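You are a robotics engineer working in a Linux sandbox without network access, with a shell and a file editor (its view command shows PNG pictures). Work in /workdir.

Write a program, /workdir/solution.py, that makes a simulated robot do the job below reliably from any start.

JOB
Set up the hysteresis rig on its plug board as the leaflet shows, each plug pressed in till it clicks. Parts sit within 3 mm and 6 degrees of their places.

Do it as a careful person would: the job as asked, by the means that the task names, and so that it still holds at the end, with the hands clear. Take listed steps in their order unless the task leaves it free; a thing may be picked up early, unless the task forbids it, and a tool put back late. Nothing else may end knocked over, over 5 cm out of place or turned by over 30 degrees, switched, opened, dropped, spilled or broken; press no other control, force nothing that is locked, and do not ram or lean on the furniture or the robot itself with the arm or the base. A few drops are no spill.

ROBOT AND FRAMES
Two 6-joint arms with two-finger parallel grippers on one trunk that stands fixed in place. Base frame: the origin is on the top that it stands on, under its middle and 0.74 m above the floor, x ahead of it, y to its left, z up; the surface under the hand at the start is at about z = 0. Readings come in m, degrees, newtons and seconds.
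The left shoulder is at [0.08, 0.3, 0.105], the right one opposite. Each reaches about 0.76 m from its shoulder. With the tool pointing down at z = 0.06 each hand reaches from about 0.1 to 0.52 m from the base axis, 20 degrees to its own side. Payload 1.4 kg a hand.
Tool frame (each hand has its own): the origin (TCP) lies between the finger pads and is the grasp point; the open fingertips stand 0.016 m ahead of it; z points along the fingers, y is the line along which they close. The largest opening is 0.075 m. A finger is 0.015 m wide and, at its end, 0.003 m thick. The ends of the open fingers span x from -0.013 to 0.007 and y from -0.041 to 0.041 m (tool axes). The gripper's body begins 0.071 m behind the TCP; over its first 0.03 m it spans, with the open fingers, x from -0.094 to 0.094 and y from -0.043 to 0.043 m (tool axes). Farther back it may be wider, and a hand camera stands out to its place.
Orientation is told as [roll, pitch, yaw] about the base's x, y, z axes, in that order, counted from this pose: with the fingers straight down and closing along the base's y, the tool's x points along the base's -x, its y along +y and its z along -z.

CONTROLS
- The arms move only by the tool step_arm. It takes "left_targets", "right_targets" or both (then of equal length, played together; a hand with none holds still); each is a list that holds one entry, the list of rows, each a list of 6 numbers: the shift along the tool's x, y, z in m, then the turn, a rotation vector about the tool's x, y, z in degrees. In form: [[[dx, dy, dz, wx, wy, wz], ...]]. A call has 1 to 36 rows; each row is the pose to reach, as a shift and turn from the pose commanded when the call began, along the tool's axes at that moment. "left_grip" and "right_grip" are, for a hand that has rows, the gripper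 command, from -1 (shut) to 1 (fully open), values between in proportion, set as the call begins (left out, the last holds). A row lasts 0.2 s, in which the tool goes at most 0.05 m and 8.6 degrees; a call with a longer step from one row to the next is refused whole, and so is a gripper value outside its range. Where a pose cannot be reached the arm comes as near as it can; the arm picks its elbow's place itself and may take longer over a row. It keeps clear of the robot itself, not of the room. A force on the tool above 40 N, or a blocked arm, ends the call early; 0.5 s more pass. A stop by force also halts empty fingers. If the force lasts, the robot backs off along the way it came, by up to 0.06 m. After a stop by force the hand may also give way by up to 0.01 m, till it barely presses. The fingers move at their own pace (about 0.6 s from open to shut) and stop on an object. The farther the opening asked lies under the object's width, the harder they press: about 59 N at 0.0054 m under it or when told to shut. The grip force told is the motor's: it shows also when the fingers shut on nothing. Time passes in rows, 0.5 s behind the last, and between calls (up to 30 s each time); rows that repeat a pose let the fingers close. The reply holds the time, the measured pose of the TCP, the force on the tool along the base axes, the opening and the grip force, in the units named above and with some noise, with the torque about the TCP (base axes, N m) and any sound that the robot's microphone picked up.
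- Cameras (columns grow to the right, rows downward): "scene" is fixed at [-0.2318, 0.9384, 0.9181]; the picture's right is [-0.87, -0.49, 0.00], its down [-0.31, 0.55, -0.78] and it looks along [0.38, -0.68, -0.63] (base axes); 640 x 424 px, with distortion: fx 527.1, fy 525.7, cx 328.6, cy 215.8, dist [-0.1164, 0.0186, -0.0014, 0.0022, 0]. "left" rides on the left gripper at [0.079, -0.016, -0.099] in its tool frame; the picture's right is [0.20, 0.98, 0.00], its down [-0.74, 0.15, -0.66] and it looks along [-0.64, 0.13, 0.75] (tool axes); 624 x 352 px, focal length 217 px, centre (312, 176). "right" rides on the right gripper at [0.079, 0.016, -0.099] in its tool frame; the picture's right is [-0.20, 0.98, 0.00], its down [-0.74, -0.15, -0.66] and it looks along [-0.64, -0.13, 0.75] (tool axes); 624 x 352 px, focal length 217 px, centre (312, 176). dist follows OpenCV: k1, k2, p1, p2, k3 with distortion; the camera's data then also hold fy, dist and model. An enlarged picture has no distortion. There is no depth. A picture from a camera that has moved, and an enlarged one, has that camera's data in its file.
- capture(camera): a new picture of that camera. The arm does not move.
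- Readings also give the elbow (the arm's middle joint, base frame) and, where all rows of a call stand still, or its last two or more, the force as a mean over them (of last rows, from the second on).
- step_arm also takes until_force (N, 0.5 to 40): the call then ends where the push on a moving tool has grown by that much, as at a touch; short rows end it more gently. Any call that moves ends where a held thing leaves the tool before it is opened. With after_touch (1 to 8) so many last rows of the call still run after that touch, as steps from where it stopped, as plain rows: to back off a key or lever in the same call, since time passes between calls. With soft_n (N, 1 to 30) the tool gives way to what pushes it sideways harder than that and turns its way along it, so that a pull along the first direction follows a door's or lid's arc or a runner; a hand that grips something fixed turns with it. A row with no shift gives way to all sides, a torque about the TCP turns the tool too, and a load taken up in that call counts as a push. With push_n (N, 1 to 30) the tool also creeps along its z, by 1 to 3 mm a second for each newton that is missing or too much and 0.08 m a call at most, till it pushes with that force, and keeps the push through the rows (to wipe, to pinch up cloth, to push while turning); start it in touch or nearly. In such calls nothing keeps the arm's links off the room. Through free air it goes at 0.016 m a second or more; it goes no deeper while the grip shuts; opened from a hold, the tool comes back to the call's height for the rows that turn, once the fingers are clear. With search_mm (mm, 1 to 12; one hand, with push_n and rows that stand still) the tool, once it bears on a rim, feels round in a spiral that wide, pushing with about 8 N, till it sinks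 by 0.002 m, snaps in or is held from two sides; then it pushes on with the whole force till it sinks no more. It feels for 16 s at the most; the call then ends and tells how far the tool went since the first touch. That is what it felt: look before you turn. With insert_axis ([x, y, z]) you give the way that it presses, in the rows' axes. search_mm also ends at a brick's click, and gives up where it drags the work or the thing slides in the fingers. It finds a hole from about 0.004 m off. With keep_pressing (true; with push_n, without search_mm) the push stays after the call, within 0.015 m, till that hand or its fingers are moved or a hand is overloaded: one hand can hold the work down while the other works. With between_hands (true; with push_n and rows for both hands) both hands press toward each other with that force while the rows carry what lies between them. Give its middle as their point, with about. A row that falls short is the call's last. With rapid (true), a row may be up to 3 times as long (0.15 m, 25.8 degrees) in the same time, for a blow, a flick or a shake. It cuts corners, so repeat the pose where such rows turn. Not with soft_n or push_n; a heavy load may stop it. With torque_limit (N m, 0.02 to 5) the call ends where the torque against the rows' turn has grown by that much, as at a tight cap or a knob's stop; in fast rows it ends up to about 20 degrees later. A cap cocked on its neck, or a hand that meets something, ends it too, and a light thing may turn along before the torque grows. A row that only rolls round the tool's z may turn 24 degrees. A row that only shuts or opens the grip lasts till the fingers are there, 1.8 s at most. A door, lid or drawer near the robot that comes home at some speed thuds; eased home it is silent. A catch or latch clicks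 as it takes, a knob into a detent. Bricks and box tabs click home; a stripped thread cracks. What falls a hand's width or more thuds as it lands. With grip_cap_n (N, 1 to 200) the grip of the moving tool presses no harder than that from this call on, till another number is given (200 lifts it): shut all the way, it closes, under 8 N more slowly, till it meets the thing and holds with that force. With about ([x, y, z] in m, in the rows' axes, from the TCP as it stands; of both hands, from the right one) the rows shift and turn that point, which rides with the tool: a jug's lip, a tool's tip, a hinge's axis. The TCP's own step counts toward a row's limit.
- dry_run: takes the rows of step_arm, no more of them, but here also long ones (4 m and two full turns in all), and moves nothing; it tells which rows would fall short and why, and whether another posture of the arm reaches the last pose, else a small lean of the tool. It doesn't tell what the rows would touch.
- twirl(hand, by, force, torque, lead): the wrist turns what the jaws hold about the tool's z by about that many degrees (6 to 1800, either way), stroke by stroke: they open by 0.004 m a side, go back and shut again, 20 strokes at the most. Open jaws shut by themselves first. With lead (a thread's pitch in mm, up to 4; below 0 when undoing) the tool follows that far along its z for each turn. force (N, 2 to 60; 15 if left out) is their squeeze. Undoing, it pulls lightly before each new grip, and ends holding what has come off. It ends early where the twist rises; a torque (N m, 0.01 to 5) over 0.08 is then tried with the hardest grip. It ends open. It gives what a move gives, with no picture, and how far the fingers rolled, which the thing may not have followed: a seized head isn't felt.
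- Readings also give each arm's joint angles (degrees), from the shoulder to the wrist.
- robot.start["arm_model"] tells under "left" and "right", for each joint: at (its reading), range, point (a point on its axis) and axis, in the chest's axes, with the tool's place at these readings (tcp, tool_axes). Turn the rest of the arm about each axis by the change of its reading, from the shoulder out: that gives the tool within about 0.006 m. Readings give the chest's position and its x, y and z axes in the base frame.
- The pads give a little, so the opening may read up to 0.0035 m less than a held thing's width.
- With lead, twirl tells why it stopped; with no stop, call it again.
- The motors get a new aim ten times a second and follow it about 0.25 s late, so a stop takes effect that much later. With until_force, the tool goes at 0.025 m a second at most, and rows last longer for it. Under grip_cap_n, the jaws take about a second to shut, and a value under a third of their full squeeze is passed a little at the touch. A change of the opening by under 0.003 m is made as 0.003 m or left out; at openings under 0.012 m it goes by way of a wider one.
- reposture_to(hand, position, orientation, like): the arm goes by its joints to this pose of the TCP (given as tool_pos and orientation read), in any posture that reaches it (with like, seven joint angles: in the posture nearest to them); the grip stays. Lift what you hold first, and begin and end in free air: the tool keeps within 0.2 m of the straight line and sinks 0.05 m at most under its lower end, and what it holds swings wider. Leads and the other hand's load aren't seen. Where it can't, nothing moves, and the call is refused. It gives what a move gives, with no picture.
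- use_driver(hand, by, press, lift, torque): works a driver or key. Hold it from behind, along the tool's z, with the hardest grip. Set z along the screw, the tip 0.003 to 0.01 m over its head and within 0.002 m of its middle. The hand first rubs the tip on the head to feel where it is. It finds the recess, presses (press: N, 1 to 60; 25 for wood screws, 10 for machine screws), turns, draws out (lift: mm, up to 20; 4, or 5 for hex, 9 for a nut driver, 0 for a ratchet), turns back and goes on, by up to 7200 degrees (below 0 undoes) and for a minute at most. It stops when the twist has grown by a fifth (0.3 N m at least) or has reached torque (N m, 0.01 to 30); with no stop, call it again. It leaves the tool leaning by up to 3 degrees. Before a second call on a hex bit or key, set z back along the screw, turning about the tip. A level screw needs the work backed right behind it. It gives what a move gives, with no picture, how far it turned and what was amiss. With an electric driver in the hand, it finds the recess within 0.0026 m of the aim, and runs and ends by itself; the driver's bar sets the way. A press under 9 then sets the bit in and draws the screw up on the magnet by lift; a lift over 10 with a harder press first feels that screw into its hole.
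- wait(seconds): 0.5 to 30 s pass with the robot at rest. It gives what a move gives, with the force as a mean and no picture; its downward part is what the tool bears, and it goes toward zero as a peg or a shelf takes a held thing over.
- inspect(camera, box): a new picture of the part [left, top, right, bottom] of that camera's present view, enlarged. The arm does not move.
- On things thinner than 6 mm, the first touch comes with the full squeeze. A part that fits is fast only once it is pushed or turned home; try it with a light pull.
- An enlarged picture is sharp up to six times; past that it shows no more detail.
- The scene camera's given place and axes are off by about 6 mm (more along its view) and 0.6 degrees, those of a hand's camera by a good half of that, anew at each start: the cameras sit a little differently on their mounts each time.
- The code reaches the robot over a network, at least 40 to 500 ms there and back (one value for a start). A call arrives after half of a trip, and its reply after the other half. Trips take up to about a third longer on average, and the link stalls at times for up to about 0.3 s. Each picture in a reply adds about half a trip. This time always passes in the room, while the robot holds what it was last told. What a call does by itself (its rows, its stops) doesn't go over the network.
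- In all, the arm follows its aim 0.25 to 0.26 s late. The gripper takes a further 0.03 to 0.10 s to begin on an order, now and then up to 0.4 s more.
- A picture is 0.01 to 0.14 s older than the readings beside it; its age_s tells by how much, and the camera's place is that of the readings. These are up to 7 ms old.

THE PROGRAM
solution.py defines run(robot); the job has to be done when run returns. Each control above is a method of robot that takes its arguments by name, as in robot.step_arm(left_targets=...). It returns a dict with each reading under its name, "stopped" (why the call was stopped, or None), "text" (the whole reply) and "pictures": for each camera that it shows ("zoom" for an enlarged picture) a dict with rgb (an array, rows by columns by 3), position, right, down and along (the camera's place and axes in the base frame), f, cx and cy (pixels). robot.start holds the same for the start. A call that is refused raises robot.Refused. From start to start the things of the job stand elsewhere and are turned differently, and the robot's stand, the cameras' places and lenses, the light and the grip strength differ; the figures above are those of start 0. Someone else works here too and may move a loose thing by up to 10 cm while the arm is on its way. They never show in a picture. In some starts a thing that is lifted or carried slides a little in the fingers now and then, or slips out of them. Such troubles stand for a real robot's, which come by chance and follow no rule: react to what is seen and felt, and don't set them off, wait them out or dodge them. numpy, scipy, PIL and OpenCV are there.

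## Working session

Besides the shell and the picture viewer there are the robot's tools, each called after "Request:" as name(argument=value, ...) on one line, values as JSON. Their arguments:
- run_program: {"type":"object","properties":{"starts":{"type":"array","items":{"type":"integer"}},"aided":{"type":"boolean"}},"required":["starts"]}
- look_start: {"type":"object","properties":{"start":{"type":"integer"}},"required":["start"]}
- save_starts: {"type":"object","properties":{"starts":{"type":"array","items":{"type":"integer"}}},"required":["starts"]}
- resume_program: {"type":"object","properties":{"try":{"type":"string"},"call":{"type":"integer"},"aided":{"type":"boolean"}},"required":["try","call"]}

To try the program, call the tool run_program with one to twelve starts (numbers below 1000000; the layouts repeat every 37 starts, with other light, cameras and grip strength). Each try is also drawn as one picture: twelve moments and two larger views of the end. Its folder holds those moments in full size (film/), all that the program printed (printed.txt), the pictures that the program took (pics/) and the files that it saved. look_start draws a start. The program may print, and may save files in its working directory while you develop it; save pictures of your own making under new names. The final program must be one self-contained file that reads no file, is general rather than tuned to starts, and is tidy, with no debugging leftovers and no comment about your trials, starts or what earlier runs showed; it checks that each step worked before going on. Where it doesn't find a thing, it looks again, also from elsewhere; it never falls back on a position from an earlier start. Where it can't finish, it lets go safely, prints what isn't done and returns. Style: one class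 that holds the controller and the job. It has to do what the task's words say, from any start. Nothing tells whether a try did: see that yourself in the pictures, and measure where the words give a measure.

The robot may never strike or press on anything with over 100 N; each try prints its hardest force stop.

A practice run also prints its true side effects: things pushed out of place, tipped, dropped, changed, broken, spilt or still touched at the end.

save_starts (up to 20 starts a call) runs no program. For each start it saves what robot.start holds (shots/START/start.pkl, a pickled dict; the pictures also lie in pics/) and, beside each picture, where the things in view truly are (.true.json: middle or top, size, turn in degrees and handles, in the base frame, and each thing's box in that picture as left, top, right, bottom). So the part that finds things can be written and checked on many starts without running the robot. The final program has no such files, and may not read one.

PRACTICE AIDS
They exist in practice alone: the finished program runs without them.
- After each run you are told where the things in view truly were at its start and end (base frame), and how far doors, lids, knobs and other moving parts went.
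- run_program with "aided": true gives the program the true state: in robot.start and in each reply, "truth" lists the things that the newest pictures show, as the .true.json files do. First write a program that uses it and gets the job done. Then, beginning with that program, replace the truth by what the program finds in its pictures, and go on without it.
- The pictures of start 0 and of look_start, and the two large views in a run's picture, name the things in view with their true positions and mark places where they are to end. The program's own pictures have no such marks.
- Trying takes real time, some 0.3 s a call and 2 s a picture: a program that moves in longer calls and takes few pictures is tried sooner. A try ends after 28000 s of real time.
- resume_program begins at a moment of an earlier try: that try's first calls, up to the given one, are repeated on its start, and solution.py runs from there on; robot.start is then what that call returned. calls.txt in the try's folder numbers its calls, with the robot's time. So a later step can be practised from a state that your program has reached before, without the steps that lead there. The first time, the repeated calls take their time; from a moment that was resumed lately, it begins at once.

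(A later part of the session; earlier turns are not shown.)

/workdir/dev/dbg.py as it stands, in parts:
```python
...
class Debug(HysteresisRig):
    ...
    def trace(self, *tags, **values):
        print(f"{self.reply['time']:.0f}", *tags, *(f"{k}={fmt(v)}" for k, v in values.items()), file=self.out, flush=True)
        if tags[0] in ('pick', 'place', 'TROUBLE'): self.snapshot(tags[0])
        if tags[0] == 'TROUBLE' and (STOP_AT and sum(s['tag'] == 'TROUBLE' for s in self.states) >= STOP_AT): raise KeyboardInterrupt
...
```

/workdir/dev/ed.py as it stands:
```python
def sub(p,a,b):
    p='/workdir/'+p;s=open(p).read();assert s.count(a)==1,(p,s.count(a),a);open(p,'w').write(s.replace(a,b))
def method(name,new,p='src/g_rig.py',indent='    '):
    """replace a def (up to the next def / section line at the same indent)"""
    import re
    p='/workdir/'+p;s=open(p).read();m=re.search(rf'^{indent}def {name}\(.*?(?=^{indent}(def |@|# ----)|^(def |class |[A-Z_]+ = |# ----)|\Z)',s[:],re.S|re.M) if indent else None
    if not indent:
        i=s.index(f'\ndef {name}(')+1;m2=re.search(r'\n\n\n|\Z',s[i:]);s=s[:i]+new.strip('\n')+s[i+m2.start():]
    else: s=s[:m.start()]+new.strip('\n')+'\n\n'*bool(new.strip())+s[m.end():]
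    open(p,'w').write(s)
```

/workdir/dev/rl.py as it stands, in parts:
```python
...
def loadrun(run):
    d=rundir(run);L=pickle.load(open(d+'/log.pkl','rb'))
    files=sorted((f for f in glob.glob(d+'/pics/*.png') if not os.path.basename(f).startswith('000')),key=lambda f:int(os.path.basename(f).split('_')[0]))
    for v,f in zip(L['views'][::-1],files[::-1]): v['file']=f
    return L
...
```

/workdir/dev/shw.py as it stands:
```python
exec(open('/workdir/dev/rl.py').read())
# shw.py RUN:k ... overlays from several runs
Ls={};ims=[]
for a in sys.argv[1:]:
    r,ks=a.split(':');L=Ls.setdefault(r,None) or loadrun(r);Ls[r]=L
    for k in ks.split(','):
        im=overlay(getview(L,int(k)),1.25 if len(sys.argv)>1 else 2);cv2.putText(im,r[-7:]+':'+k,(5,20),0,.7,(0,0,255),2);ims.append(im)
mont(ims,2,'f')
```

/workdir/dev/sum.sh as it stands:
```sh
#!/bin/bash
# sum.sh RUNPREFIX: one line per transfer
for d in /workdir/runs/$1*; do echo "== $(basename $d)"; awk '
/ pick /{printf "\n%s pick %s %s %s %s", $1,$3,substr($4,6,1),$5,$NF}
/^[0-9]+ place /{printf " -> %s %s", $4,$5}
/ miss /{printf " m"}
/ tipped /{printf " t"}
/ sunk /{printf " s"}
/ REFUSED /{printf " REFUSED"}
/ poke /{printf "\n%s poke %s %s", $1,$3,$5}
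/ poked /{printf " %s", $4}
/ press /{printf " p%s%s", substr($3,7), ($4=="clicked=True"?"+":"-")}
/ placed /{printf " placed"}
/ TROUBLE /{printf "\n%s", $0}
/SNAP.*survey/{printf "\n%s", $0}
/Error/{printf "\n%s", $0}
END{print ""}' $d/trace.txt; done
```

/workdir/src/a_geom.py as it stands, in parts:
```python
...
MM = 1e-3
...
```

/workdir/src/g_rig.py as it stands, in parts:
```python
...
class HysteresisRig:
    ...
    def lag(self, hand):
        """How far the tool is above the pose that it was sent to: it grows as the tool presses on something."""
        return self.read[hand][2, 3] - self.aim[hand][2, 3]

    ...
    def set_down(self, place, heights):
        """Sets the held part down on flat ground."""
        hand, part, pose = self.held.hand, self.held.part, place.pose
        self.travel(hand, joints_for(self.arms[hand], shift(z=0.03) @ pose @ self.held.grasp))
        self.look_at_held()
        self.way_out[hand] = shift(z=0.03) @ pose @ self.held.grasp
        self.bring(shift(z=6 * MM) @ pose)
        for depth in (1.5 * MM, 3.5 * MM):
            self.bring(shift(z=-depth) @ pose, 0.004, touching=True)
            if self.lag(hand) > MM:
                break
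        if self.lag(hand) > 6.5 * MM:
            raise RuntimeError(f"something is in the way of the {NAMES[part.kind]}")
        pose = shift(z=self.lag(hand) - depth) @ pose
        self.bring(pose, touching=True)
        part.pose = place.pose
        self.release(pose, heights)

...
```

```bash
cd /workdir; export OMP_NUM_THREADS=1; python - <<'EOF'
exec(open('/workdir/dev/ed.py').read())
sub('src/g_rig.py','if self.lag(hand) > 6.5 * MM:','if self.lag(hand) > 9 * MM:')
EOF
for s in 64 101 63 69 88 65; do bash dev/sum.sh 047_start$s; done | cut -c1-150
```

```text
== 047_start64

0 SNAP 0 survey
79 pick link r cost=2.32 on=block -> cost=1.01 on=board p16+ placed
140 pick link r cost=2.3 on=block -> cost=1 on=board p16+ placed
169 pick link r cost=2.3 on=block -> cost=1 on=board p16+ placed
199 pick link r cost=12.8 on=None -> cost=10.8 on=None
262 pick link r cost=8.9 on=None -> cost=4.94 on=block m m m m m m m m m m m m REFUSED -> cost=11.8 on=None
445 pick link r cost=8.55 on=None -> cost=4.94 on=block s placed
487 pick link r cost=2.3 on=block -> cost=1 on=board p12+ placed
521 pick link r cost=13.1 on=None -> cost=10.8 on=None
573 pick link r cost=8.75 on=None -> cost=4.95 on=block placed
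616 pick link r cost=2.3 on=block -> cost=1 on=board p12+ placed
647 pick orange r cost=2.37 on=block -> cost=1.04 on=board p16+ placed
676 pick green r cost=2.3 on=block -> cost=1 on=board m m p16+ placed
720 pick white r cost=2.3 on=block -> cost=1 on=board p12+ placed
750 pick yellow r cost=2.3 on=block -> cost=1 on=board m m m p12+ placed
800 pick core l cost=2.77 on=None -> cost=1.38 on=board t placed
840 pick red l cost=4.01 on=None -> cost=3.18 on=board t placed
888 pick blue l cost=3.96 on=None -> cost=2.17 on=board t placed
935 pick yoke l cost=2.83 on=None
939 TROUBLE the ferrite yoke is not where it was 
939 SNAP 558 survey
1018 pick yoke r cost=2.22 on=None -> cost=1.05 on=board t placed
== 047_start101

0 SNAP 0 survey
103 pick link r cost=2.32 on=block -> cost=1.01 on=board p16+ placed
172 pick link r cost=2.3 on=block -> cost=1 on=board p16+ placed
207 pick link r cost=2.3 on=block -> cost=1 on=board m p16+ placed
251 pick link r cost=12.9 on=None -> cost=10.8 on=None
320 pick link r cost=8.9 on=None -> cost=5.29 on=block m m m placed
396 pick link r cost=2.3 on=block -> cost=1 on=board p16+ placed
434 pick link r cost=13.4 on=None -> cost=11.1 on=None
491 pick link r cost=9.12 on=None -> cost=5.3 on=block s placed
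542 pick link r cost=2.3 on=block -> cost=1 on=board p8+ placed
577 pick orange r cost=2.37 on=block -> cost=1.03 on=board m p16+ placed
621 pick green r cost=2.3 on=block -> cost=1 on=board p16+ placed
655 pick white r cost=2.3 on=block -> cost=1 on=board p12+ placed
691 pick yellow r cost=2.3 on=block -> cost=1 on=board p12+ placed
726 pick core l cost=2.77 on=None -> cost=1.38 on=board t placed
774 pick red l cost=4.01 on=None -> cost=2.19 on=board t t t placed
877 pick blue l cost=3.97 on=None -> cost=6.22 on=board t placed
936 pick yoke l cost=2.83 on=None -> cost=1.41 on=board t placed
== 047_start63

0 SNAP 0 survey
77 pick link r cost=2.32 on=block -> cost=1.01 on=board p16+ placed
138 pick link r cost=10.3 on=None -> cost=8.71 on=None
190 pick link l cost=5.86 on=None -> cost=1.82 on=board p20+ placed
257 pick link r cost=8.63 on=None -> cost=5.02 on=block placed
311 pick link r cost=2.32 on=block -> cost=1.01 on=board m m m p16+ placed
360 pick link r cost=12.5 on=None -> cost=10.1 on=None
413 pick link r cost=8.2 on=None -> cost=4.59 on=block placed
453 pick link r cost=2.3 on=block -> cost=1 on=board p16+ placed
485 pick link r cost=10.9 on=None -> cost=6.93 on=None
533 pick link r cost=3.65 on=None -> cost=1.65 on=board m p8+ placed
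577 pick yellow r cost=11.7 on=None -> cost=9.77 on=None
624 pick yellow r cost=8.27 on=None -> cost=4.66 on=block placed
665 pick yellow r cost=2.36 on=block -> cost=1.04 on=board p16+ placed
698 pick white r cost=2.37 on=block -> cost=1.05 on=board m p16+ placed
734 pick green r cost=2.3 on=block -> cost=1 on=board p16+ placed
763 pick orange r cost=2.3 on=block -> cost=1 on=board m m m m p24+ placed
816 pick core l cost=3.71 on=None -> cost=2.26 on=board t placed
857 pick red l cost=5.01 on=None -> cost=2.16 on=board t t t placed
947 pick blue r cost=3.99 on=None -> cost=2.14 on=board t placed
999 pick yoke l cost=4.57 on=None -> cost=3.57 on=None
1027 pick yoke r cost=2.07 on=None -> cost=1.04 on=board t placed
== 047_start69

0 SNAP 0 survey
103 pick link r cost=2.37 on=block -> cost=1.38 on=board p16+ placed
168 pick link r cost=2.37 on=block -> cost=1.03 on=board p16+ placed
206 pick link r cost=2.37 on=block -> cost=1.03 on=board p16+ placed
246 pick link r cost=2.32 on=block -> cost=1.01 on=board p16+ placed
284 pick link r cost=11.7 on=None -> cost=9.83 on=None
336 pick link r cost=8.22 on=None -> cost=4.62 on=block placed
383 pick link r cost=2.3 on=block -> cost=1 on=board p16+ placed
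422 pick yellow r cost=3.56 on=block -> cost=2.13 on=board s p16+ placed
470 pick white r cost=11.7 on=None -> cost=10.1 on=None
514 pick white r cost=8.27 on=None -> cost=4.65 on=block placed
551 pick white r cost=2.37 on=block -> cost=1.07 on=board p20+ placed
592 pick green r cost=13.4 on=None -> cost=9.73 on=None
638 pick green r cost=8.22 on=None -> cost=4.61 on=block placed
680 pick green r cost=2.32 on=block -> cost=1.04 on=board m p20+ placed
732 pick orange r cost=12.5 on=None -> cost=10.2 on=None
775 pick orange r cost=8.2 on=None -> cost=4.6 on=block s placed
822 pick orange r cost=2.3 on=block -> cost=1 on=board p36+ placed
867 pick core l cost=2.77 on=None -> cost=1.38 on=board t placed
916 pick red l cost=3.91 on=None -> cost=5.72 on=None
948 pick red l cost=4.01 on=None -> cost=2.2 on=board t placed
1000 pick blue l cost=4.18 on=None -> cost=3.16 on=board t t placed
1082 pick yoke l cost=2.78 on=None -> cost=1.73 on=board t placed
== 047_start88

0 SNAP 0 survey
96 pick link r cost=2.37 on=block -> cost=1.03 on=board p16+ placed
157 pick link r cost=2.3 on=block -> cost=1 on=board p16+ placed
195 pick link r cost=2.32 on=block -> cost=1.01 on=board p16+ placed
231 pick link r cost=11.8 on=None -> cost=9.94 on=None
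286 pick link r cost=8.44 on=None -> cost=4.83 on=block placed
331 pick link r cost=2.3 on=block -> cost=1 on=board p16+ placed
368 pick link r cost=15.7 on=None -> cost=10.1 on=None
418 pick link r cost=8.44 on=None -> cost=4.84 on=block s placed
461 pick link r cost=2.3 on=block -> cost=1 on=board p16+ placed
498 pick orange r cost=3.39 on=block -> cost=1.55 on=board m m s p20+ placed
554 pick green r cost=11.8 on=None -> cost=9.9 on=None
597 pick green r cost=8.4 on=None -> cost=4.78 on=block placed
636 pick green r cost=2.32 on=block -> cost=1.01 on=board m p16+ placed
682 pick white r cost=11.7 on=None -> cost=10.1 on=None
726 pick white r cost=8.28 on=None -> cost=4.68 on=block placed
760 pick white r cost=2.3 on=block -> cost=1 on=board m p12+ placed
803 pick yellow r cost=12 on=None -> cost=10.1 on=None
846 pick yellow r cost=8.62 on=None -> cost=4.66 on=block
873 TROUBLE stopped in row 25 (right hand): the held thing left the tool; the commanded pose is now the measured one 
874 SNAP 452 survey
968 pick yellow l cost=15.8 on=None -> cost=11.3 on=None
1035 pick yellow r cost=8.33 on=None -> cost=4.71 on=block placed
1084 pick yellow r cost=2.3 on=block -> cost=1 on=board p12+ placed
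1119 pick core l cost=2.62 on=None -> cost=1.01 on=board t placed
1167 pick red l cost=4.17 on=None -> cost=5.54 on=board t placed
1221 pick blue l cost=4.31 on=None -> cost=5.74 on=None
1256 pick blue l cost=4.01 on=None -> cost=2.17 on=board t placed
1311 pick yoke l cost=2.07 on=None -> cost=1.04 on=board t placed
== 047_start65

0 SNAP 0 survey
83 pick link l cost=4.12 on=block -> cost=1.54 on=board p16+ placed
144 pick link r cost=2.37 on=block -> cost=1.03 on=board m m m m p16+ placed
206 pick link r cost=9.67 on=None -> cost=4.61 on=block placed
263 pick link r cost=2.32 on=block -> cost=1.01 on=board p16+ placed
300 pick link r cost=11.6 on=None -> cost=9.72 on=None
352 pick link r cost=8.22 on=None -> cost=4.61 on=block placed
398 pick link r cost=2.32 on=block -> cost=1.01 on=board p16+ placed
435 pick link r cost=12.8 on=None -> cost=10.4 on=None
485 pick link r cost=8.2 on=None -> cost=4.59 on=block placed
525 pick link r cost=2.3 on=block -> cost=1 on=board p16+ placed
557 pick white r cost=7.15 on=block -> cost=5.86 on=block placed
593 pick white l cost=4.14 on=block -> cost=1.54 on=board s p16+ placed
634 pick yellow r cost=2.78 on=block -> cost=1.53 on=board p16+ placed
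675 pick orange r cost=2.3 on=block -> cost=1 on=board p16+ placed
706 pick green r cost=2.3 on=block -> cost=1 on=board p16+ placed
733 pick core l cost=12.5 on=None -> cost=10 on=None
791 pick core r cost=8.15 on=None -> cost=4.77 on=None
839 pick core r cost=2.77 on=None -> cost=1.39 on=board t t placed
895 pick red l cost=3.97 on=None -> cost=3.17 on=board
915 TROUBLE stopped in row 5 (left hand): the held thing left the tool; the commanded pose is now the measured one 
916 SNAP 510 survey
997 pick red l cost=5.01 on=None -> cost=2.17 on=board t placed
1079 pick blue l cost=5.01 on=None -> cost=3.18 on=board t t placed
1151 pick yoke l cost=2.69 on=None -> cost=1.63 on=board t placed
```

```bash
cd /workdir; export OMP_NUM_THREADS=1; awk '$1>=262 && $1<=420' runs/047_start64/trace.txt | grep " miss \|place \| fit.*block\|line up\|REFUSED\|feel" | cut -c1-160 | head -60; python - <<'EOF'
exec(open('/workdir/dev/rl.py').read())
L=loadrun('047_start64')
for s in L['states']:
    if s['slabs']: print(round(s['time']),s['tag'],(s['slabs']['block'][:2,3]*1000).round(1),end=' | ')
print([ (k,round(v['time'])) for k,v in enumerate(L['views']) if 280<v['time']<420])
EOF
```

```text
292 place link cost=4.94 on=block goal=False pose=[ 319 -354   20] z[0. 0. 1.] x[ 0. -1.  0.] tool=[ 319 -345   45] z[ 0.  -0.7 -0.7] x[ 0.  -0.7  0.7]
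299  fit 81  block 0.48 n62 c1.00 [ 0.1  2.8 -0.8 -0.2 -0.6 -0.1]
302  fit 82  block 0.63 n68 c1.00 [ 0.2  0.5 -0.8  0.4  0.1  0.1]
302 line up distance=1.48 angle=0.922
306 feel height=7 lag=6.55
308  fit 83  block 0.54 n69 c1.00 [-0.2  2.5 -2.9  0.7  0.2 -0.5]
308 miss aimed=[ 0.  -0.   0.1] at=[ 4.4 -0.6  0.8] off=[-0.5 -0.2 -1.4]
313 feel height=7 lag=7.49
316  fit 84  block 0.61 n66 c1.00 [-0.8  1.1 -2.5  1.5 -0.   0.4]
316 miss aimed=[-0.4  0.  -0. ] at=[ 2.8 -1.8 -0.5] off=[-1.  -0.7 -2.1]
321 feel height=7 lag=7.32
323  fit 85  block 0.56 n65 c1.00 [-0.9  1.3 -1.4  0.8  0.2 -0.3]
323 miss aimed=[1.7 0.1 0.1] at=[5.8 0.9 0.4] off=[-2.2 -0.2 -1.3]
329 feel height=7 lag=7.14
331  fit 86  block 0.52 n68 c1.00 [-0.3  1.1 -1.2  0.4  0.2 -0.5]
331 miss aimed=[-2.   0.1  0. ] at=[ 1.6 -1.3  1.3] off=[-2.4 -1.3 -0.6]
337 feel height=7 lag=7.85
339  fit 87  block 0.55 n65 c1.00 [ 0.4 -1.5 -1.6  0.8 -0.   0.1]
339 miss aimed=[-0.8 -0.1  0.2] at=[ 0.1 -2.2  1.1] off=[-1.4 -1.8 -1.1]
344 feel height=7 lag=7.66
346  fit 88  block 0.55 n66 c1.00 [ 1.1 -2.7 -3.7  0.5 -0.6 -0.2]
346 miss aimed=[-3.4 -0.   0.3] at=[-3.5 -4.   1. ] off=[ 0.4 -3.1 -0.9]
349  fit 89  block 0.52 n65 c1.00 [ 1.2 -2.7 -0.9  0.3 -0.2  0.8]
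352  fit 90  block 0.53 n68 c1.00 [-0.9 -2.   0.6  0.3 -0.2  0.2]
352 line up distance=2.28 angle=0.166
354  fit 91  block 0.58 n63 c1.00 [ 1.  -1.  -1.8  0.1 -0.4 -0.1]
354 line up distance=2.76 angle=0.349
357  fit 92  block 0.52 n66 c1.00 [-0.1 -0.7 -0.8  0.  -0.6  0. ]
357 line up distance=1.23 angle=0.217
361 feel height=7 lag=7.92
363  fit 93  block 0.56 n66 c1.00 [ 0.2 -0.  -3.3  0.6 -0.5 -0.5]
363 miss aimed=[ 1.8  0.6 -0.2] at=[ 1.4 -2.8 -0. ] off=[ 0.2 -2.3 -1.1]
369 feel height=7 lag=8.3
371  fit 94  block 0.60 n71 c1.00 [ 1.1 -2.3 -4.4  0.2 -0.1 -0.4]
371 miss aimed=[-0.2  1.3 -0. ] at=[-1.4 -2.5  0.5] off=[ 1.9 -1.8 -1.3]
377 feel height=7 lag=8.23
379  fit 95  block 0.59 n66 c1.00 [ 0.3 -4.6 -3.9  0.7 -0.4  0.3]
379 miss aimed=[3.2 0.1 0.2] at=[-1.6 -2.2 -0.1] off=[ 1.4 -1.9 -1.6]
384 feel height=7 lag=8.69
386  fit 96  block 0.51 n73 c1.00 [-0.6 -4.4 -2.3  0.5  0.   0.2]
386 miss aimed=[-4.5  0.1 -0. ] at=[-10.9  -0.6  -0.1] off=[ 0.7 -1.3 -1.8]
392 feel height=7 lag=8.85
394  fit 97  block 0.52 n74 c1.00 [-0.4 -5.6 -1.6  0.4  0.2  0.2]
394 miss aimed=[-2.   0.7  0.2] at=[-10.6   0.4  -0.1] off=[-0.  -1.1 -1.9]
400 feel height=7 lag=8.41
402  fit 98  block 0.55 n76 c1.00 [ 0.5 -7.6 -4.1  0.7 -0.2  0.6]
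402 miss aimed=[0.8 1.5 0.3] at=[-12.4   3.8  -0.1] off=[ 2.7 -0.9 -2.2]
405 REFUSED link lag=-0.27
406 place link cost=11.8 on=None goal=False pose=[363  98   9] z[-0.8 -0.6  0. ] x[-0. -0. -1.] tool=[342  83  18] z[ 0.6  0.4 -0.7] x[-0.6 -0.4 -0.7]
79 parts [ 317.2 -351.7] | 79 pick [ 317.2 -351.7] | 122 place [ 318.6 -353.4] | 140 pick [ 318.6 -353.4] | 151 place [ 319.1 -352.2] | 169 pick [ 319.1 -352.2] | 181 place [ 319.  -353.7] | 199 pick [ 319.  -353.7] | 243 place [ 319.  -353.7] | 262 pick [ 319.  -353.7] | 292 place [ 319.  -353.7] | 406 place [ 320.1 -366.6] | 445 pick [ 320.1 -366.6] | 467 place [ 320.1 -366.6] | 487 pick [ 321.3 -369.3] | 504 place [ 321.  -371.1] | 521 pick [ 321.  -371.1] | 556 place [ 321.  -371.1] | 573 pick [ 321.  -371.1] | 596 place [ 321.  -371.1] | 616 pick [ 321.  -369.7] | 628 place [ 321. -372.] | 647 pick [ 321. -372.] | 658 place [ 320.8 -371.9] | 676 pick [ 320.8 -371.9] | 687 place [ 321.  -370.8] | 720 pick [ 321.  -370.8] | 731 place [ 320.8 -371.7] | 750 pick [ 320.8 -371.7] | 762 place [ 320.9 -370.7] | 800 pick [ 320.9 -370.7] | 813 place [ 320.9 -370.7] | 840 pick [ 320.9 -370.7] | 853 place [ 320.9 -370.7] | 888 pick [ 320.9 -370.7] | 901 place [ 320.9 -370.7] | 935 pick [ 320.9 -370.7] | 939 TROUBLE [ 320.9 -370.7] | 1018 parts [ 319.6 -369.8] | 1018 pick [ 319.6 -369.8] | 1059 place [ 319.6 -369.8] | 1102 end [ 319.6 -369.8] | [(77, 284), (78, 285), (79, 288), (80, 292), (81, 299), (82, 302), (83, 308), (84, 316), (85, 323), (86, 331), (87, 339), (88, 346), (89, 349), (90, 352), (91, 354), (92, 357), (93, 363), (94, 371), (95, 379), (96, 386), (97, 394), (98, 402)]
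```

```bash
cd /workdir; export OMP_NUM_THREADS=1; python dev/shw.py 047_start64:81,82,83,87,92,96; awk '$1>=292 && $1<=325' runs/047_start64/trace.txt | cut -c1-160
```

```text
292   move r 4  [ 0.2 -0.4 -1.6  0.3  0.   0.1] F [-0.3  0.6 -1.7] w35.1  
292   pict 80 r [ 0.1 -0.4 -1.   0.2 -0.   0. ]
292  fit 80 held(-0.02) link 0.66 n45 c1.00 [ 0.1  0.4 -0.1  0.2 -0.1 -0.1]
292 place link cost=4.94 on=block goal=False pose=[ 319 -354   20] z[0. 0. 1.] x[ 0. -1.  0.] tool=[ 319 -345   45] z[ 0.  -0.7 -0.7] x[ 0.  -0.7  0.7]
292 SNAP 169 insert
299   move r 25  [ 0.6  2.1  1.   0.4 -0.1  0.1] F [ 0.1  1.5 -0.8] w35.1  
299   pict 81 r [ 0.8  1.4  0.8  0.2 -0.2  0.1]
299  fit 81 held(0.01) link 0.82 n46 c1.00 [-0.3 -0.   0.  -0.1 -0.  -0.1]
299  fit 81  block 0.48 n62 c1.00 [ 0.1  2.8 -0.8 -0.2 -0.6 -0.1]
302   move r 5  [ 1.7 -0.7  2.2 -0.4  0.   0.4] F [0.9 0.7 0.9] w35.1  
302   pict 82 r [ 1.2 -0.7  1.4 -0.3 -0.1  0.3]
302  fit 82 held(0.01) link 0.82 n46 c1.00 [-0.3 -0.   0.  -0.1 -0.  -0.1]
302  fit 82  block 0.63 n68 c1.00 [ 0.2  0.5 -0.8  0.4  0.1  0.1]
302 line up distance=1.48 angle=0.922
304   move r 5 T [ 1.   0.2  0.6 -0.2 -0.1  0.3] F [-1.  -1.7 -1. ] w35.1  
306   move r 4 T [-0.1 -1.5  6.6 -1.4  0.9  0.7] F [-0.3  2.2  4.6] w35.1  
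306 feel height=7 lag=6.55
308   move r 7 T [ -0.7 -11.2  21.5  -6.7   1.3   2.1] F [-2.1  2.7 10.5] w35.1  
308   pict 83 r [ -0.4 -11.5  21.7  -6.7   1.2   2.1]
308  fit 83 held(-0.01) link 0.84 n43 c1.00 [-0.3 -0.   0.  -0.1 -0.  -0.1]
308  fit 83  block 0.54 n69 c1.00 [-0.2  2.5 -2.9  0.7  0.2 -0.5]
308 miss aimed=[ 0.  -0.   0.1] at=[ 4.4 -0.6  0.8] off=[-0.5 -0.2 -1.4]
310   move r 5 T [ 1.4 -0.7  0.8 -0.4 -0.3  0.3] F [-1.9 -1.   0.3] w35.1  
312   move r 5 T [ 1.  -0.   0.6 -0.1 -0.   0.4] F [-1.9 -0.7 -0.1] w35.1  
313   move r 4 T [ 0.7 -2.5  7.5 -1.5  0.5  0.7] F [0.2 1.7 7.5] w35.1  
313 feel height=7 lag=7.49
316   move r 7 T [ -2.6 -11.6  21.8  -6.5   1.7   1.8] F [-2.7  1.4 12.3] w35.1  
316   pict 84 r [ -2.3 -11.4  21.8  -6.5   1.6   1.8]
316  fit 84 held(-0.02) link 0.81 n46 c1.00 [-0.4 -0.   0.  -0.  -0.  -0.1]
316  fit 84  block 0.61 n66 c1.00 [-0.8  1.1 -2.5  1.5 -0.   0.4]
316 miss aimed=[-0.4  0.  -0. ] at=[ 2.8 -1.8 -0.5] off=[-1.  -0.7 -2.1]
318   move r 5 T [ 1.  -0.4 -0.3 -0.3 -0.3  0.1] F [ 0.8 -0.5 -1.4] w35.1  
320   move r 5 T [ 0.7 -0.2  1.2 -0.2  0.1  0.4] F [0.1 0.5 1.4] w35.1  
321   move r 4 T [ 0.2 -2.3  7.3 -1.4  0.5  0.9] F [0.1 2.  7.9] w35.1  
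321 feel height=7 lag=7.32
323   move r 7 T [ -0.8 -11.5  21.8  -6.5   1.4   1.8] F [-2.3  0.8  9.9] w35.1  
323   pict 85 r [ -0.8 -11.6  21.5  -6.5   1.2   1.9]
323  fit 85 held(-0.02) link 0.81 n45 c1.00 [-0.3 -0.   0.  -0.  -0.  -0.1]
323  fit 85  block 0.56 n65 c1.00 [-0.9  1.3 -1.4  0.8  0.2 -0.3]
323 miss aimed=[1.7 0.1 0.1] at=[5.8 0.9 0.4] off=[-2.2 -0.2 -1.3]
```

View /workdir/viz/f.png

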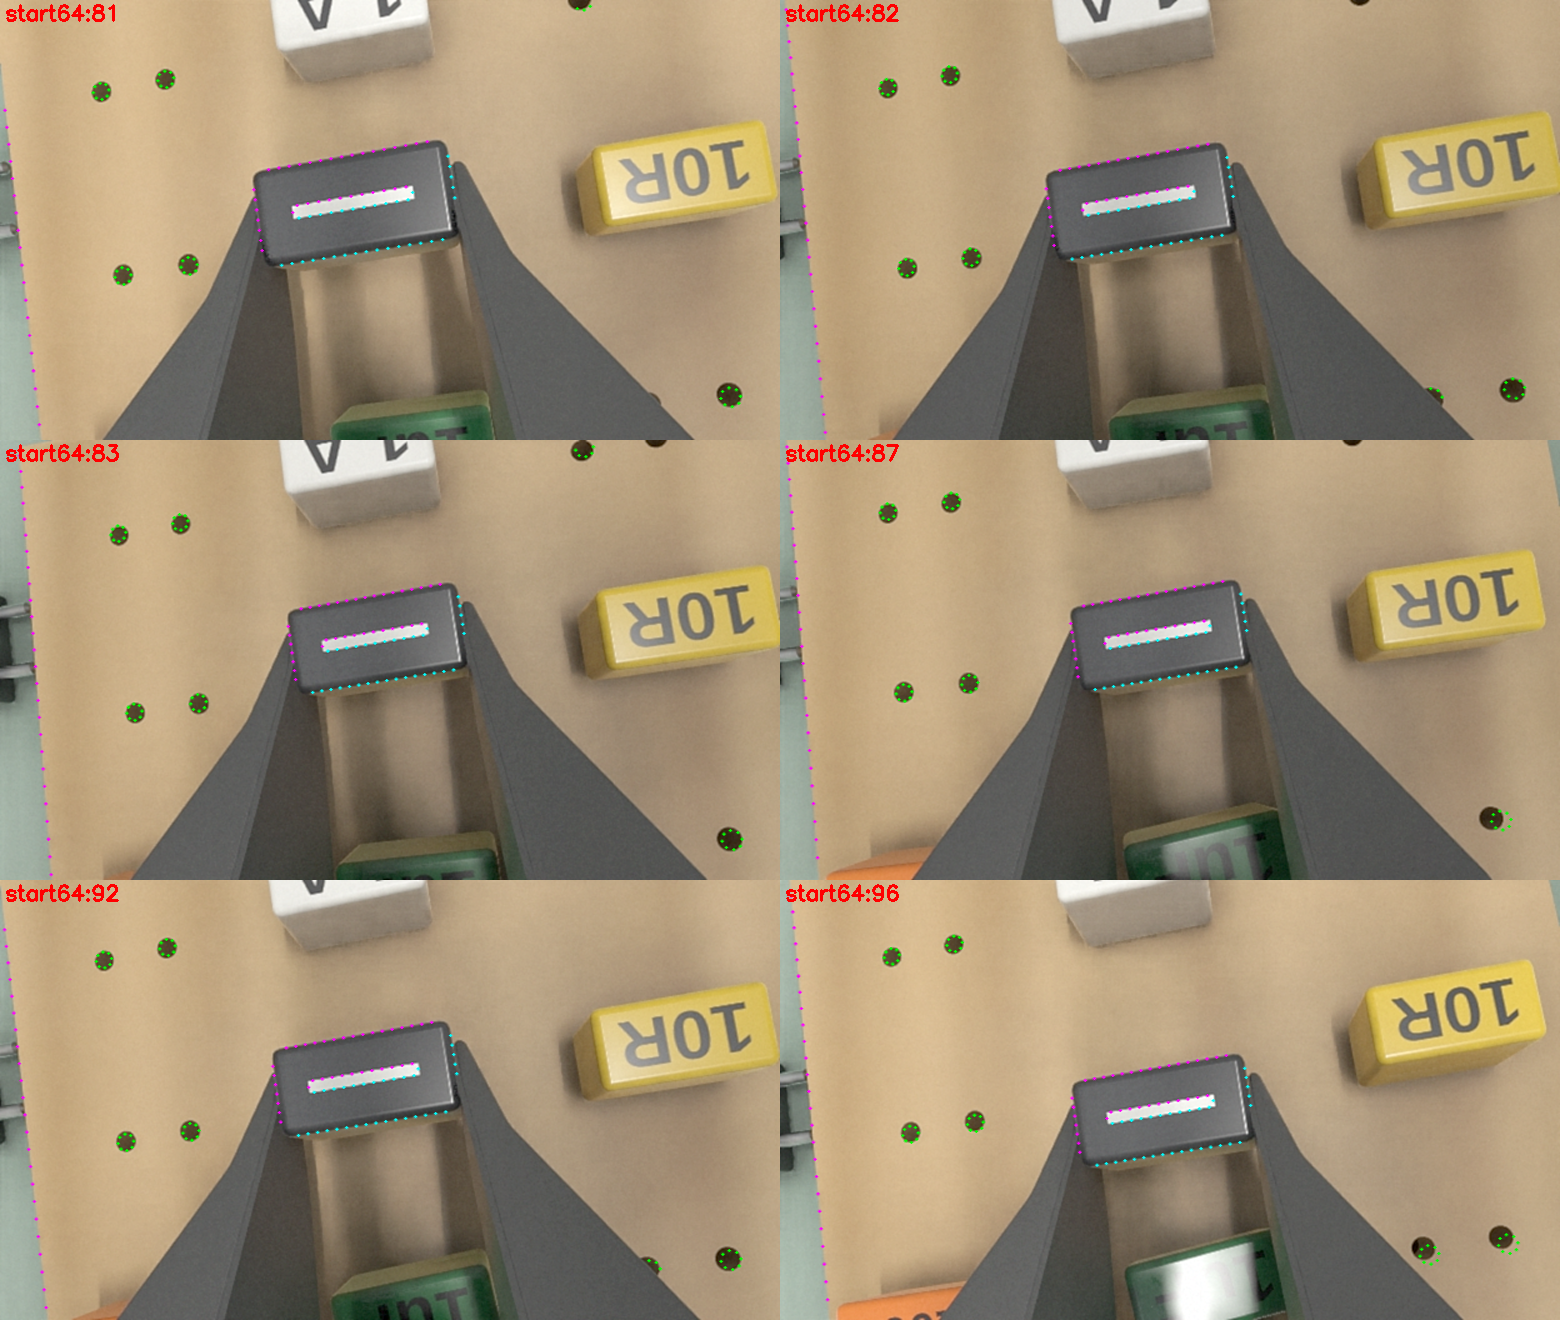

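```bash
cd /workdir; export OMP_NUM_THREADS=1; cat > dev/z3.py <<'EOF'
import glob,re,collections,numpy as np,sys
rows=[]
for f in sorted(glob.glob('/workdir/runs/04[1-9]_*/trace.txt')+glob.glob('/workdir/runs/05*/trace.txt')):
    cur=None
    for l in open(f):
        w=l.split()
        if len(w)<3: continue
        if w[1]=='pick': width=re.search(r'width=(\S+)',l).group(1)
        if w[1]=='place' and w[2] in('link','white','yellow','orange','green') and 'on=None' not in l:
            z=[float(x) for x in re.findall(r'z\[([^\]]*)\]',l)[1].split()]
            cur=dict(run=f.split('/')[-2],t=w[0],on=w[4][3:],lean=round(np.degrees(np.arccos(min(1,-z[2]/np.linalg.norm(z))))),width=width,m=0,res='?',sc=[],at=[]);rows.append(cur)
        if cur is None: continue
        if w[1]=='miss': cur['m']+=1
        if w[1]=='fit' and w[3]==cur['on']: cur['sc'].append(float(w[4]))
        if w[1] in('placed','REFUSED','TROUBLE'): cur['res']=w[1];cur=None
G=collections.defaultdict(list)
for r in rows: G[(r['on'],'lean' if r['lean']>32 else 'up',r['width'])].append(r)
for k,v in sorted(G.items()):
    m=np.array([r['m'] for r in v]);print(k,len(v),'mean',m.mean().round(2),np.bincount(m),'refused',sum(r['res']=='REFUSED' for r in v),'score',np.mean([np.mean(r['sc']) for r in v if r['sc']]).round(2))
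for r in rows:
    if r['m']>5 or r['res']=='REFUSED': print({k:r[k] for k in('run','t','on','lean','width','m','res')},np.mean(r['sc']).round(2))
EOF
python dev/z3.py
```

```text
('block', 'lean', '0.036') 60 mean 0.62 [54  0  1  1  2  0  0  0  0  0  0  0  2] refused 2 score 0.49
('block', 'up', '0.018') 4 mean 0.0 [4] refused 0 score 0.57
('block', 'up', '0.036') 7 mean 0.29 [5 2] refused 1 score 0.61
('board', 'lean', '0.018') 12 mean 1.75 [6 3 0 2 0 0 0 0 0 0 0 0 1] refused 1 score 0.84
('board', 'lean', '0.036') 41 mean 0.41 [28  9  4] refused 0 score 0.79
('board', 'up', '0.018') 93 mean 0.76 [54 23  5  7  3  1] refused 0 score 0.79
('board', 'up', '0.036') 119 mean 0.91 [73 21  8  8  6  0  0  2  0  1] refused 0 score 0.79
{'run': '041_start7', 't': '854', 'on': 'board', 'lean': 37, 'width': '0.018', 'm': 12, 'res': 'REFUSED'} 0.91
{'run': '042_start51', 't': '720', 'on': 'board', 'lean': 6, 'width': '0.036', 'm': 7, 'res': 'placed'} 0.74
{'run': '044_start26', 't': '385', 'on': 'block', 'lean': 45, 'width': '0.036', 'm': 12, 'res': 'REFUSED'} 0.55
{'run': '044_start34', 't': '120', 'on': 'block', 'lean': 0, 'width': '0.036', 'm': 0, 'res': 'REFUSED'} 0.58
{'run': '047_start64', 't': '292', 'on': 'block', 'lean': 45, 'width': '0.036', 'm': 12, 'res': 'REFUSED'} 0.55
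{'run': '047_start66', 't': '716', 'on': 'board', 'lean': 6, 'width': '0.036', 'm': 7, 'res': 'placed'} 0.82
{'run': '048_start66', 't': '1143', 'on': 'board', 'lean': 6, 'width': '0.036', 'm': 9, 'res': 'placed'} 0.82
```

```bash
cd /workdir; f(){ awk -v t=$2 '$1>=t && $1<=t+130' runs/$1/trace.txt | grep " miss \| sunk \|place \|line up\|REFUSED\| placed" | awk '/placed|REFUSED/{print;exit}{print}' | cut -c1-150; }; f 048_start66 1143; f 047_start66 716; f 042_start51 720; f 044_start26 385; f 041_start7 854; awk '$1>=120 && $1<=150' runs/044_start34/trace.txt | cut -c1-150
```

```text
1143 place orange cost=1.35 on=board goal=True pose=[ 422 -197   26] z[0. 0. 1.] x[-0. -1.  0.] tool=[ 422 -200   48] z[-0.  -0.1 -1. ] x[ 0.   1.  -0
1154 line up distance=0.571 angle=0.595
1159 miss aimed=[ 0.1  0.  -0.1] at=[ 3.4 -2.7 -0.2] off=[0.9 0.4 0.3]
1167 miss aimed=[0. 0. 0.] at=[ 2.  -2.9 -0.6] off=[0.9 0.2 0.6]
1174 miss aimed=[-1.7  0.   0.1] at=[ 0.3 -2.8 -0.1] off=[ 0.8 -0.1  0.6]
1182 miss aimed=[ 1.9  0.1 -0.1] at=[ 3.6 -1.9 -0.2] off=[0.9 0.2 0.4]
1189 miss aimed=[-2.3 -0.   0.1] at=[-1.5 -1.8  0.1] off=[0.8 0.1 0.5]
1197 miss aimed=[ 1.6  0.1 -0. ] at=[ 2.8 -1.2 -0.1] off=[0.8 0.3 0.7]
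1202 line up distance=0.748 angle=0.153
1208 miss aimed=[-2.7  0.2  0.3] at=[-2.8  0.2  0.2] off=[0.8 0.5 0.8]
1215 miss aimed=[ 1.   0.7 -0.1] at=[ 0.7  0.4 -0.1] off=[0.7 0.1 1.1]
1222 miss aimed=[3.4 0.3 0.2] at=[3.7 0.3 0.1] off=[0.8 0.1 0.9]
1236 placed orange on=board goal=True clicked=True miss=[ 0.  0.  0.  0.  0. -0.]
716 place orange cost=1 on=board goal=True pose=[ 421 -197   26] z[0. 0. 1.] x[-0. -1.  0.] tool=[ 421 -200   49] z[ 0.  -0.1 -1. ] x[ 0.   1.  -0.1]
726 line up distance=1.12 angle=0.31
732 miss aimed=[0. 0. 0.] at=[ 2.5 -3.  -0.2] off=[1.3 0.6 0.9]
739 miss aimed=[0. 0. 0.] at=[ 1.5 -2.4 -0.5] off=[1.3 0.5 0.8]
747 miss aimed=[-1.8 -0.1 -0. ] at=[-1.  -2.7 -0.3] off=[1.2 0.  0.6]
754 miss aimed=[ 1.8  0.2 -0.1] at=[ 2.9 -1.5 -0.3] off=[1.3 0.4 0.9]
761 miss aimed=[1.8 0.2 0.1] at=[ 2.4 -1.7 -0. ] off=[1.2 0.4 0.6]
769 miss aimed=[ 1.8  0.2 -0.2] at=[ 1.6 -1.  -0.2] off=[1.2 0.3 1. ]
774 line up distance=1.41 angle=0.365
780 miss aimed=[ 1.7  0.5 -0.1] at=[ 1.8  0.7 -0.1] off=[1.2 0.5 0.8]
795 placed orange on=board goal=True clicked=True miss=[ 0.  0.  0.  0.  0. -0.]
720 place green cost=1.01 on=board goal=True pose=[379 -34  26] z[0. 0. 1.] x[ 1.  -0.1  0. ] tool=[379 -34  50] z[ 0.1 -0.  -1. ] x[-1.   0.1 -0.1]
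726 line up distance=0.578 angle=0.78
731 miss aimed=[0. 0. 0.] at=[ 0.3 -1.1  0.2] off=[0.5 0.6 0.4]
737 miss aimed=[-0.4  0.3  0. ] at=[-1.4 -1.3 -0. ] off=[0.5 0.3 0.2]
743 miss aimed=[ 0.2  0.4 -0.3] at=[-0.4 -0.1 -0.2] off=[0.4 0.6 0.3]
750 miss aimed=[1.2 0.1 0.2] at=[2.3 0.4 0.5] off=[ 0.4  0.3 -0.3]
756 miss aimed=[-0.3  0.5  0.1] at=[ 0.3 -0.4 -0.1] off=[ 0.3  0.3 -0.3]
762 miss aimed=[-2.1  0.2 -0.1] at=[-4.3  0.8  0. ] off=[ 0.3  0.7 -0.2]
766 line up distance=0.559 angle=0.127
772 miss aimed=[ 0.8  0.8 -0.2] at=[ 1.4  1.2 -0.3] off=[ 0.2  0.5 -0.4]
787 placed green on=board goal=True clicked=True miss=[0. 0. 0. 0. 0. 0.]
385 place link cost=5.01 on=block goal=False pose=[ 364 -329   20] z[0. 0. 1.] x[-0.  1.  0.] tool=[ 363 -318   45] z[ 0.  -0.7 -0.7] x[ 0.  -0.7  0.7
393 line up distance=1.74 angle=0.426
399 miss aimed=[0. 0. 0.] at=[-4.2 -0.7  1.3] off=[ 1.1 -0.9  1.6]
406 miss aimed=[0. 0. 0.] at=[-3.1 -2.1  0.7] off=[ 0.6 -0.8  1.9]
414 miss aimed=[ 1.7  0.  -0.1] at=[-1.1 -4.  -0.2] off=[ 0.9 -2.1  1.1]
421 miss aimed=[-1.7 -0.1  0.1] at=[-3.8 -4.4  0.1] off=[ 0.8 -2.3  1.3]
428 miss aimed=[1.4 0.1 0.1] at=[-0.3 -4.1 -0.1] off=[ 0.5 -3.2  1.4]
435 miss aimed=[-1.6  0.2 -0.1] at=[-2.2 -3.8  0.1] off=[ 1.  -2.3  1.4]
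440 line up distance=0.58 angle=0.242
445 miss aimed=[ 3.2 -0.2  0.2] at=[ 4.1 -5.  -0.2] off=[ 1.3 -2.5  1.8]
452 miss aimed=[-0.   1.8  0. ] at=[ 1.  -1.5 -0.2] off=[ 1.7 -2.3  1.7]
460 miss aimed=[-2.8  0.3  0.1] at=[-1.5 -3.3  0. ] off=[ 1.  -2.7  1.4]
467 miss aimed=[ 4.9 -0.3  0.1] at=[ 6.  -3.8  0.2] off=[ 1.6 -2.8  1.6]
474 miss aimed=[-0.5 -1.1  0.1] at=[ 0.7 -3.3 -0.1] off=[ 1.3 -2.4  1.7]
481 miss aimed=[2.8 1.  0.1] at=[3.4 5.3 0.2] off=[ 2.5 -1.5  1.6]
483 REFUSED link lag=-0.519
854 place yellow cost=3.52 on=board goal=True pose=[315 174  26] z[0. 0. 1.] x[0. 1. 0.] tool=[310 174  47] z[ 0.6 -0.  -0.8] x[ 0.8 -0.   0.6]
882 line up distance=2.57 angle=0.508
884 line up distance=0.373 angle=0.233
890 miss aimed=[0. 0. 0.] at=[ 0.4  0.5 -0. ] off=[-0.1 -1.   0.1]
898 miss aimed=[-0.  -0.9  0.1] at=[-0.1 -0.8  0.1] off=[-0.1 -0.9  0.1]
906 miss aimed=[-0.   1.6  0. ] at=[0.3 1.9 0.2] off=[-0.1 -1.2 -0. ]
913 miss aimed=[ 0.1 -2.  -0.2] at=[-0.4 -1.5 -0.3] off=[ 0.  -1.   0.3]
921 miss aimed=[-0.6  0.7 -0.2] at=[ 0.   0.6 -0.1] off=[ 0.1 -1.2  0.2]
929 miss aimed=[ 0.3 -2.8  0.1] at=[ 0.8 -2.8  0.1] off=[ 0.1 -1.4 -0. ]
934 line up distance=0.905 angle=0.0782
940 miss aimed=[-0.1  2.8 -0. ] at=[0.6 2.3 0. ] off=[ 0.3 -1.4 -0.1]
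947 miss aimed=[-1.2 -0.2  0. ] at=[-2.4 -0.3 -0.2] off=[ 0.3 -1.   0.1]
955 miss aimed=[ 1.4 -0.5  0.1] at=[ 1.1 -0.4  0. ] off=[ 0.3 -1.4  0.1]
962 miss aimed=[-0.3 -3.4  0.1] at=[ 0.1 -3.   0.1] off=[ 0.4 -1.1 -0.1]
970 miss aimed=[0.  3.7 0. ] at=[ 0.4  3.2 -0.1] off=[ 0.5 -1.3  0.3]
978 miss aimed=[-1.2  1.1 -0. ] at=[-1.4  0.1 -0.2] off=[ 0.5 -1.4 -0.1]
980 REFUSED yellow lag=-2.77
120   move r 4  [ 1.2  0.7 -2.2 -0.1  0.1  0.1] F [-0.2 -0.1 -1.9] w35.2  
120   pict 57 r [ 0.1  0.2 -1.2 -0.1  0.2  0.1]
120  fit 57 held(-0.02) link 0.65 n61 c0.84 [-0.8 -0.4  0.5  0.2  0.3  0.3]
120 place link cost=7.25 on=block goal=False pose=[ 278 -187   20] z[0. 0. 1.] x[ 0. -1.  0.] tool=[ 277 -189   45] z[-0.  0. -1.] x[ 0. -1. -0.]
120 SNAP 85 insert
127   move r 27  [-0.2  0.6 -0.5  0.   0.2 -0.5] F [2.4 1.9 1. ] w35.2  
127   pict 58 r [-0.8  0.5 -0.3  0.   0.1 -0.3]
127  fit 58 held(0.02) link 0.45 n68 c0.95 [ 0.7 -0.   0.   0.  -0.1  0.1]
127  fit 58  block 0.61 n61 c1.00 [ 0.3  0.4  0.7  0.3 -0.2  0.2]
130   move r 5  [ 1.2 -0.4 -0.3 -0.2 -0.2  0.3] F [2.3 1.3 0.2] w35.2  
130   pict 59 r [ 0.4 -0.1  0.4 -0.1 -0.1  0.3]
130  fit 59 held(-0.06) link 0.51 n72 c0.89 [ 0.6 -0.   0.   0.  -0.2  0.1]
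130  fit 59  block 0.52 n47 c1.00 [ 0.5  0.5 -0.5  0.2 -0.1 -0.1]
130 line up distance=1.44 angle=0.418
133   move r 5 T [ 0.3 -0.3  0.6 -0.1 -0.1  0.2] F [-0.5  0.6  1.1] w35.2  
134   move r 4 T [-0.1 -0.9  5.1 -0.2 -0.1 -0. ] F [ 1.   1.9 18.8] w35.2  
134 feel height=7 lag=5.12
135   move r 2 T [ 0.2 -4.   6.9 -1.3 -0.7  0.1] F [ 0.5  0.9 23.6] w35.2  
135   pict 60 r [-0.5 -3.9  7.3 -1.2 -0.7  0.1]
135  fit 60 held(-0.05) link 0.47 n72 c0.78 [ 0.5  0.   0.1  0.  -0.2  0.1]
135  fit 60  block 0.61 n38 c1.00 [-0.8 -3.4  1.3  0.8 -0.  -0.4]
135 sunk aimed=[0. 0. 0.] at=[-3.  -0.9  0.4] off=[-4.4  0.  -0.8]
138   move r 3 T [-1.8 -2.1  9.1 -0.7 -0.2  0.1] F [ 0.5  4.3 32.5] w35.2  
138 REFUSED link lag=9.07
139   move r 4  [ 1.1 -0.1 -0.3 -0.1 -0.5 -0.1] F [-1.9 -1.  -2. ] w35.2  
139 SNAP 95 transfer
139 TROUBLE there was no way to bring the link plug 
```

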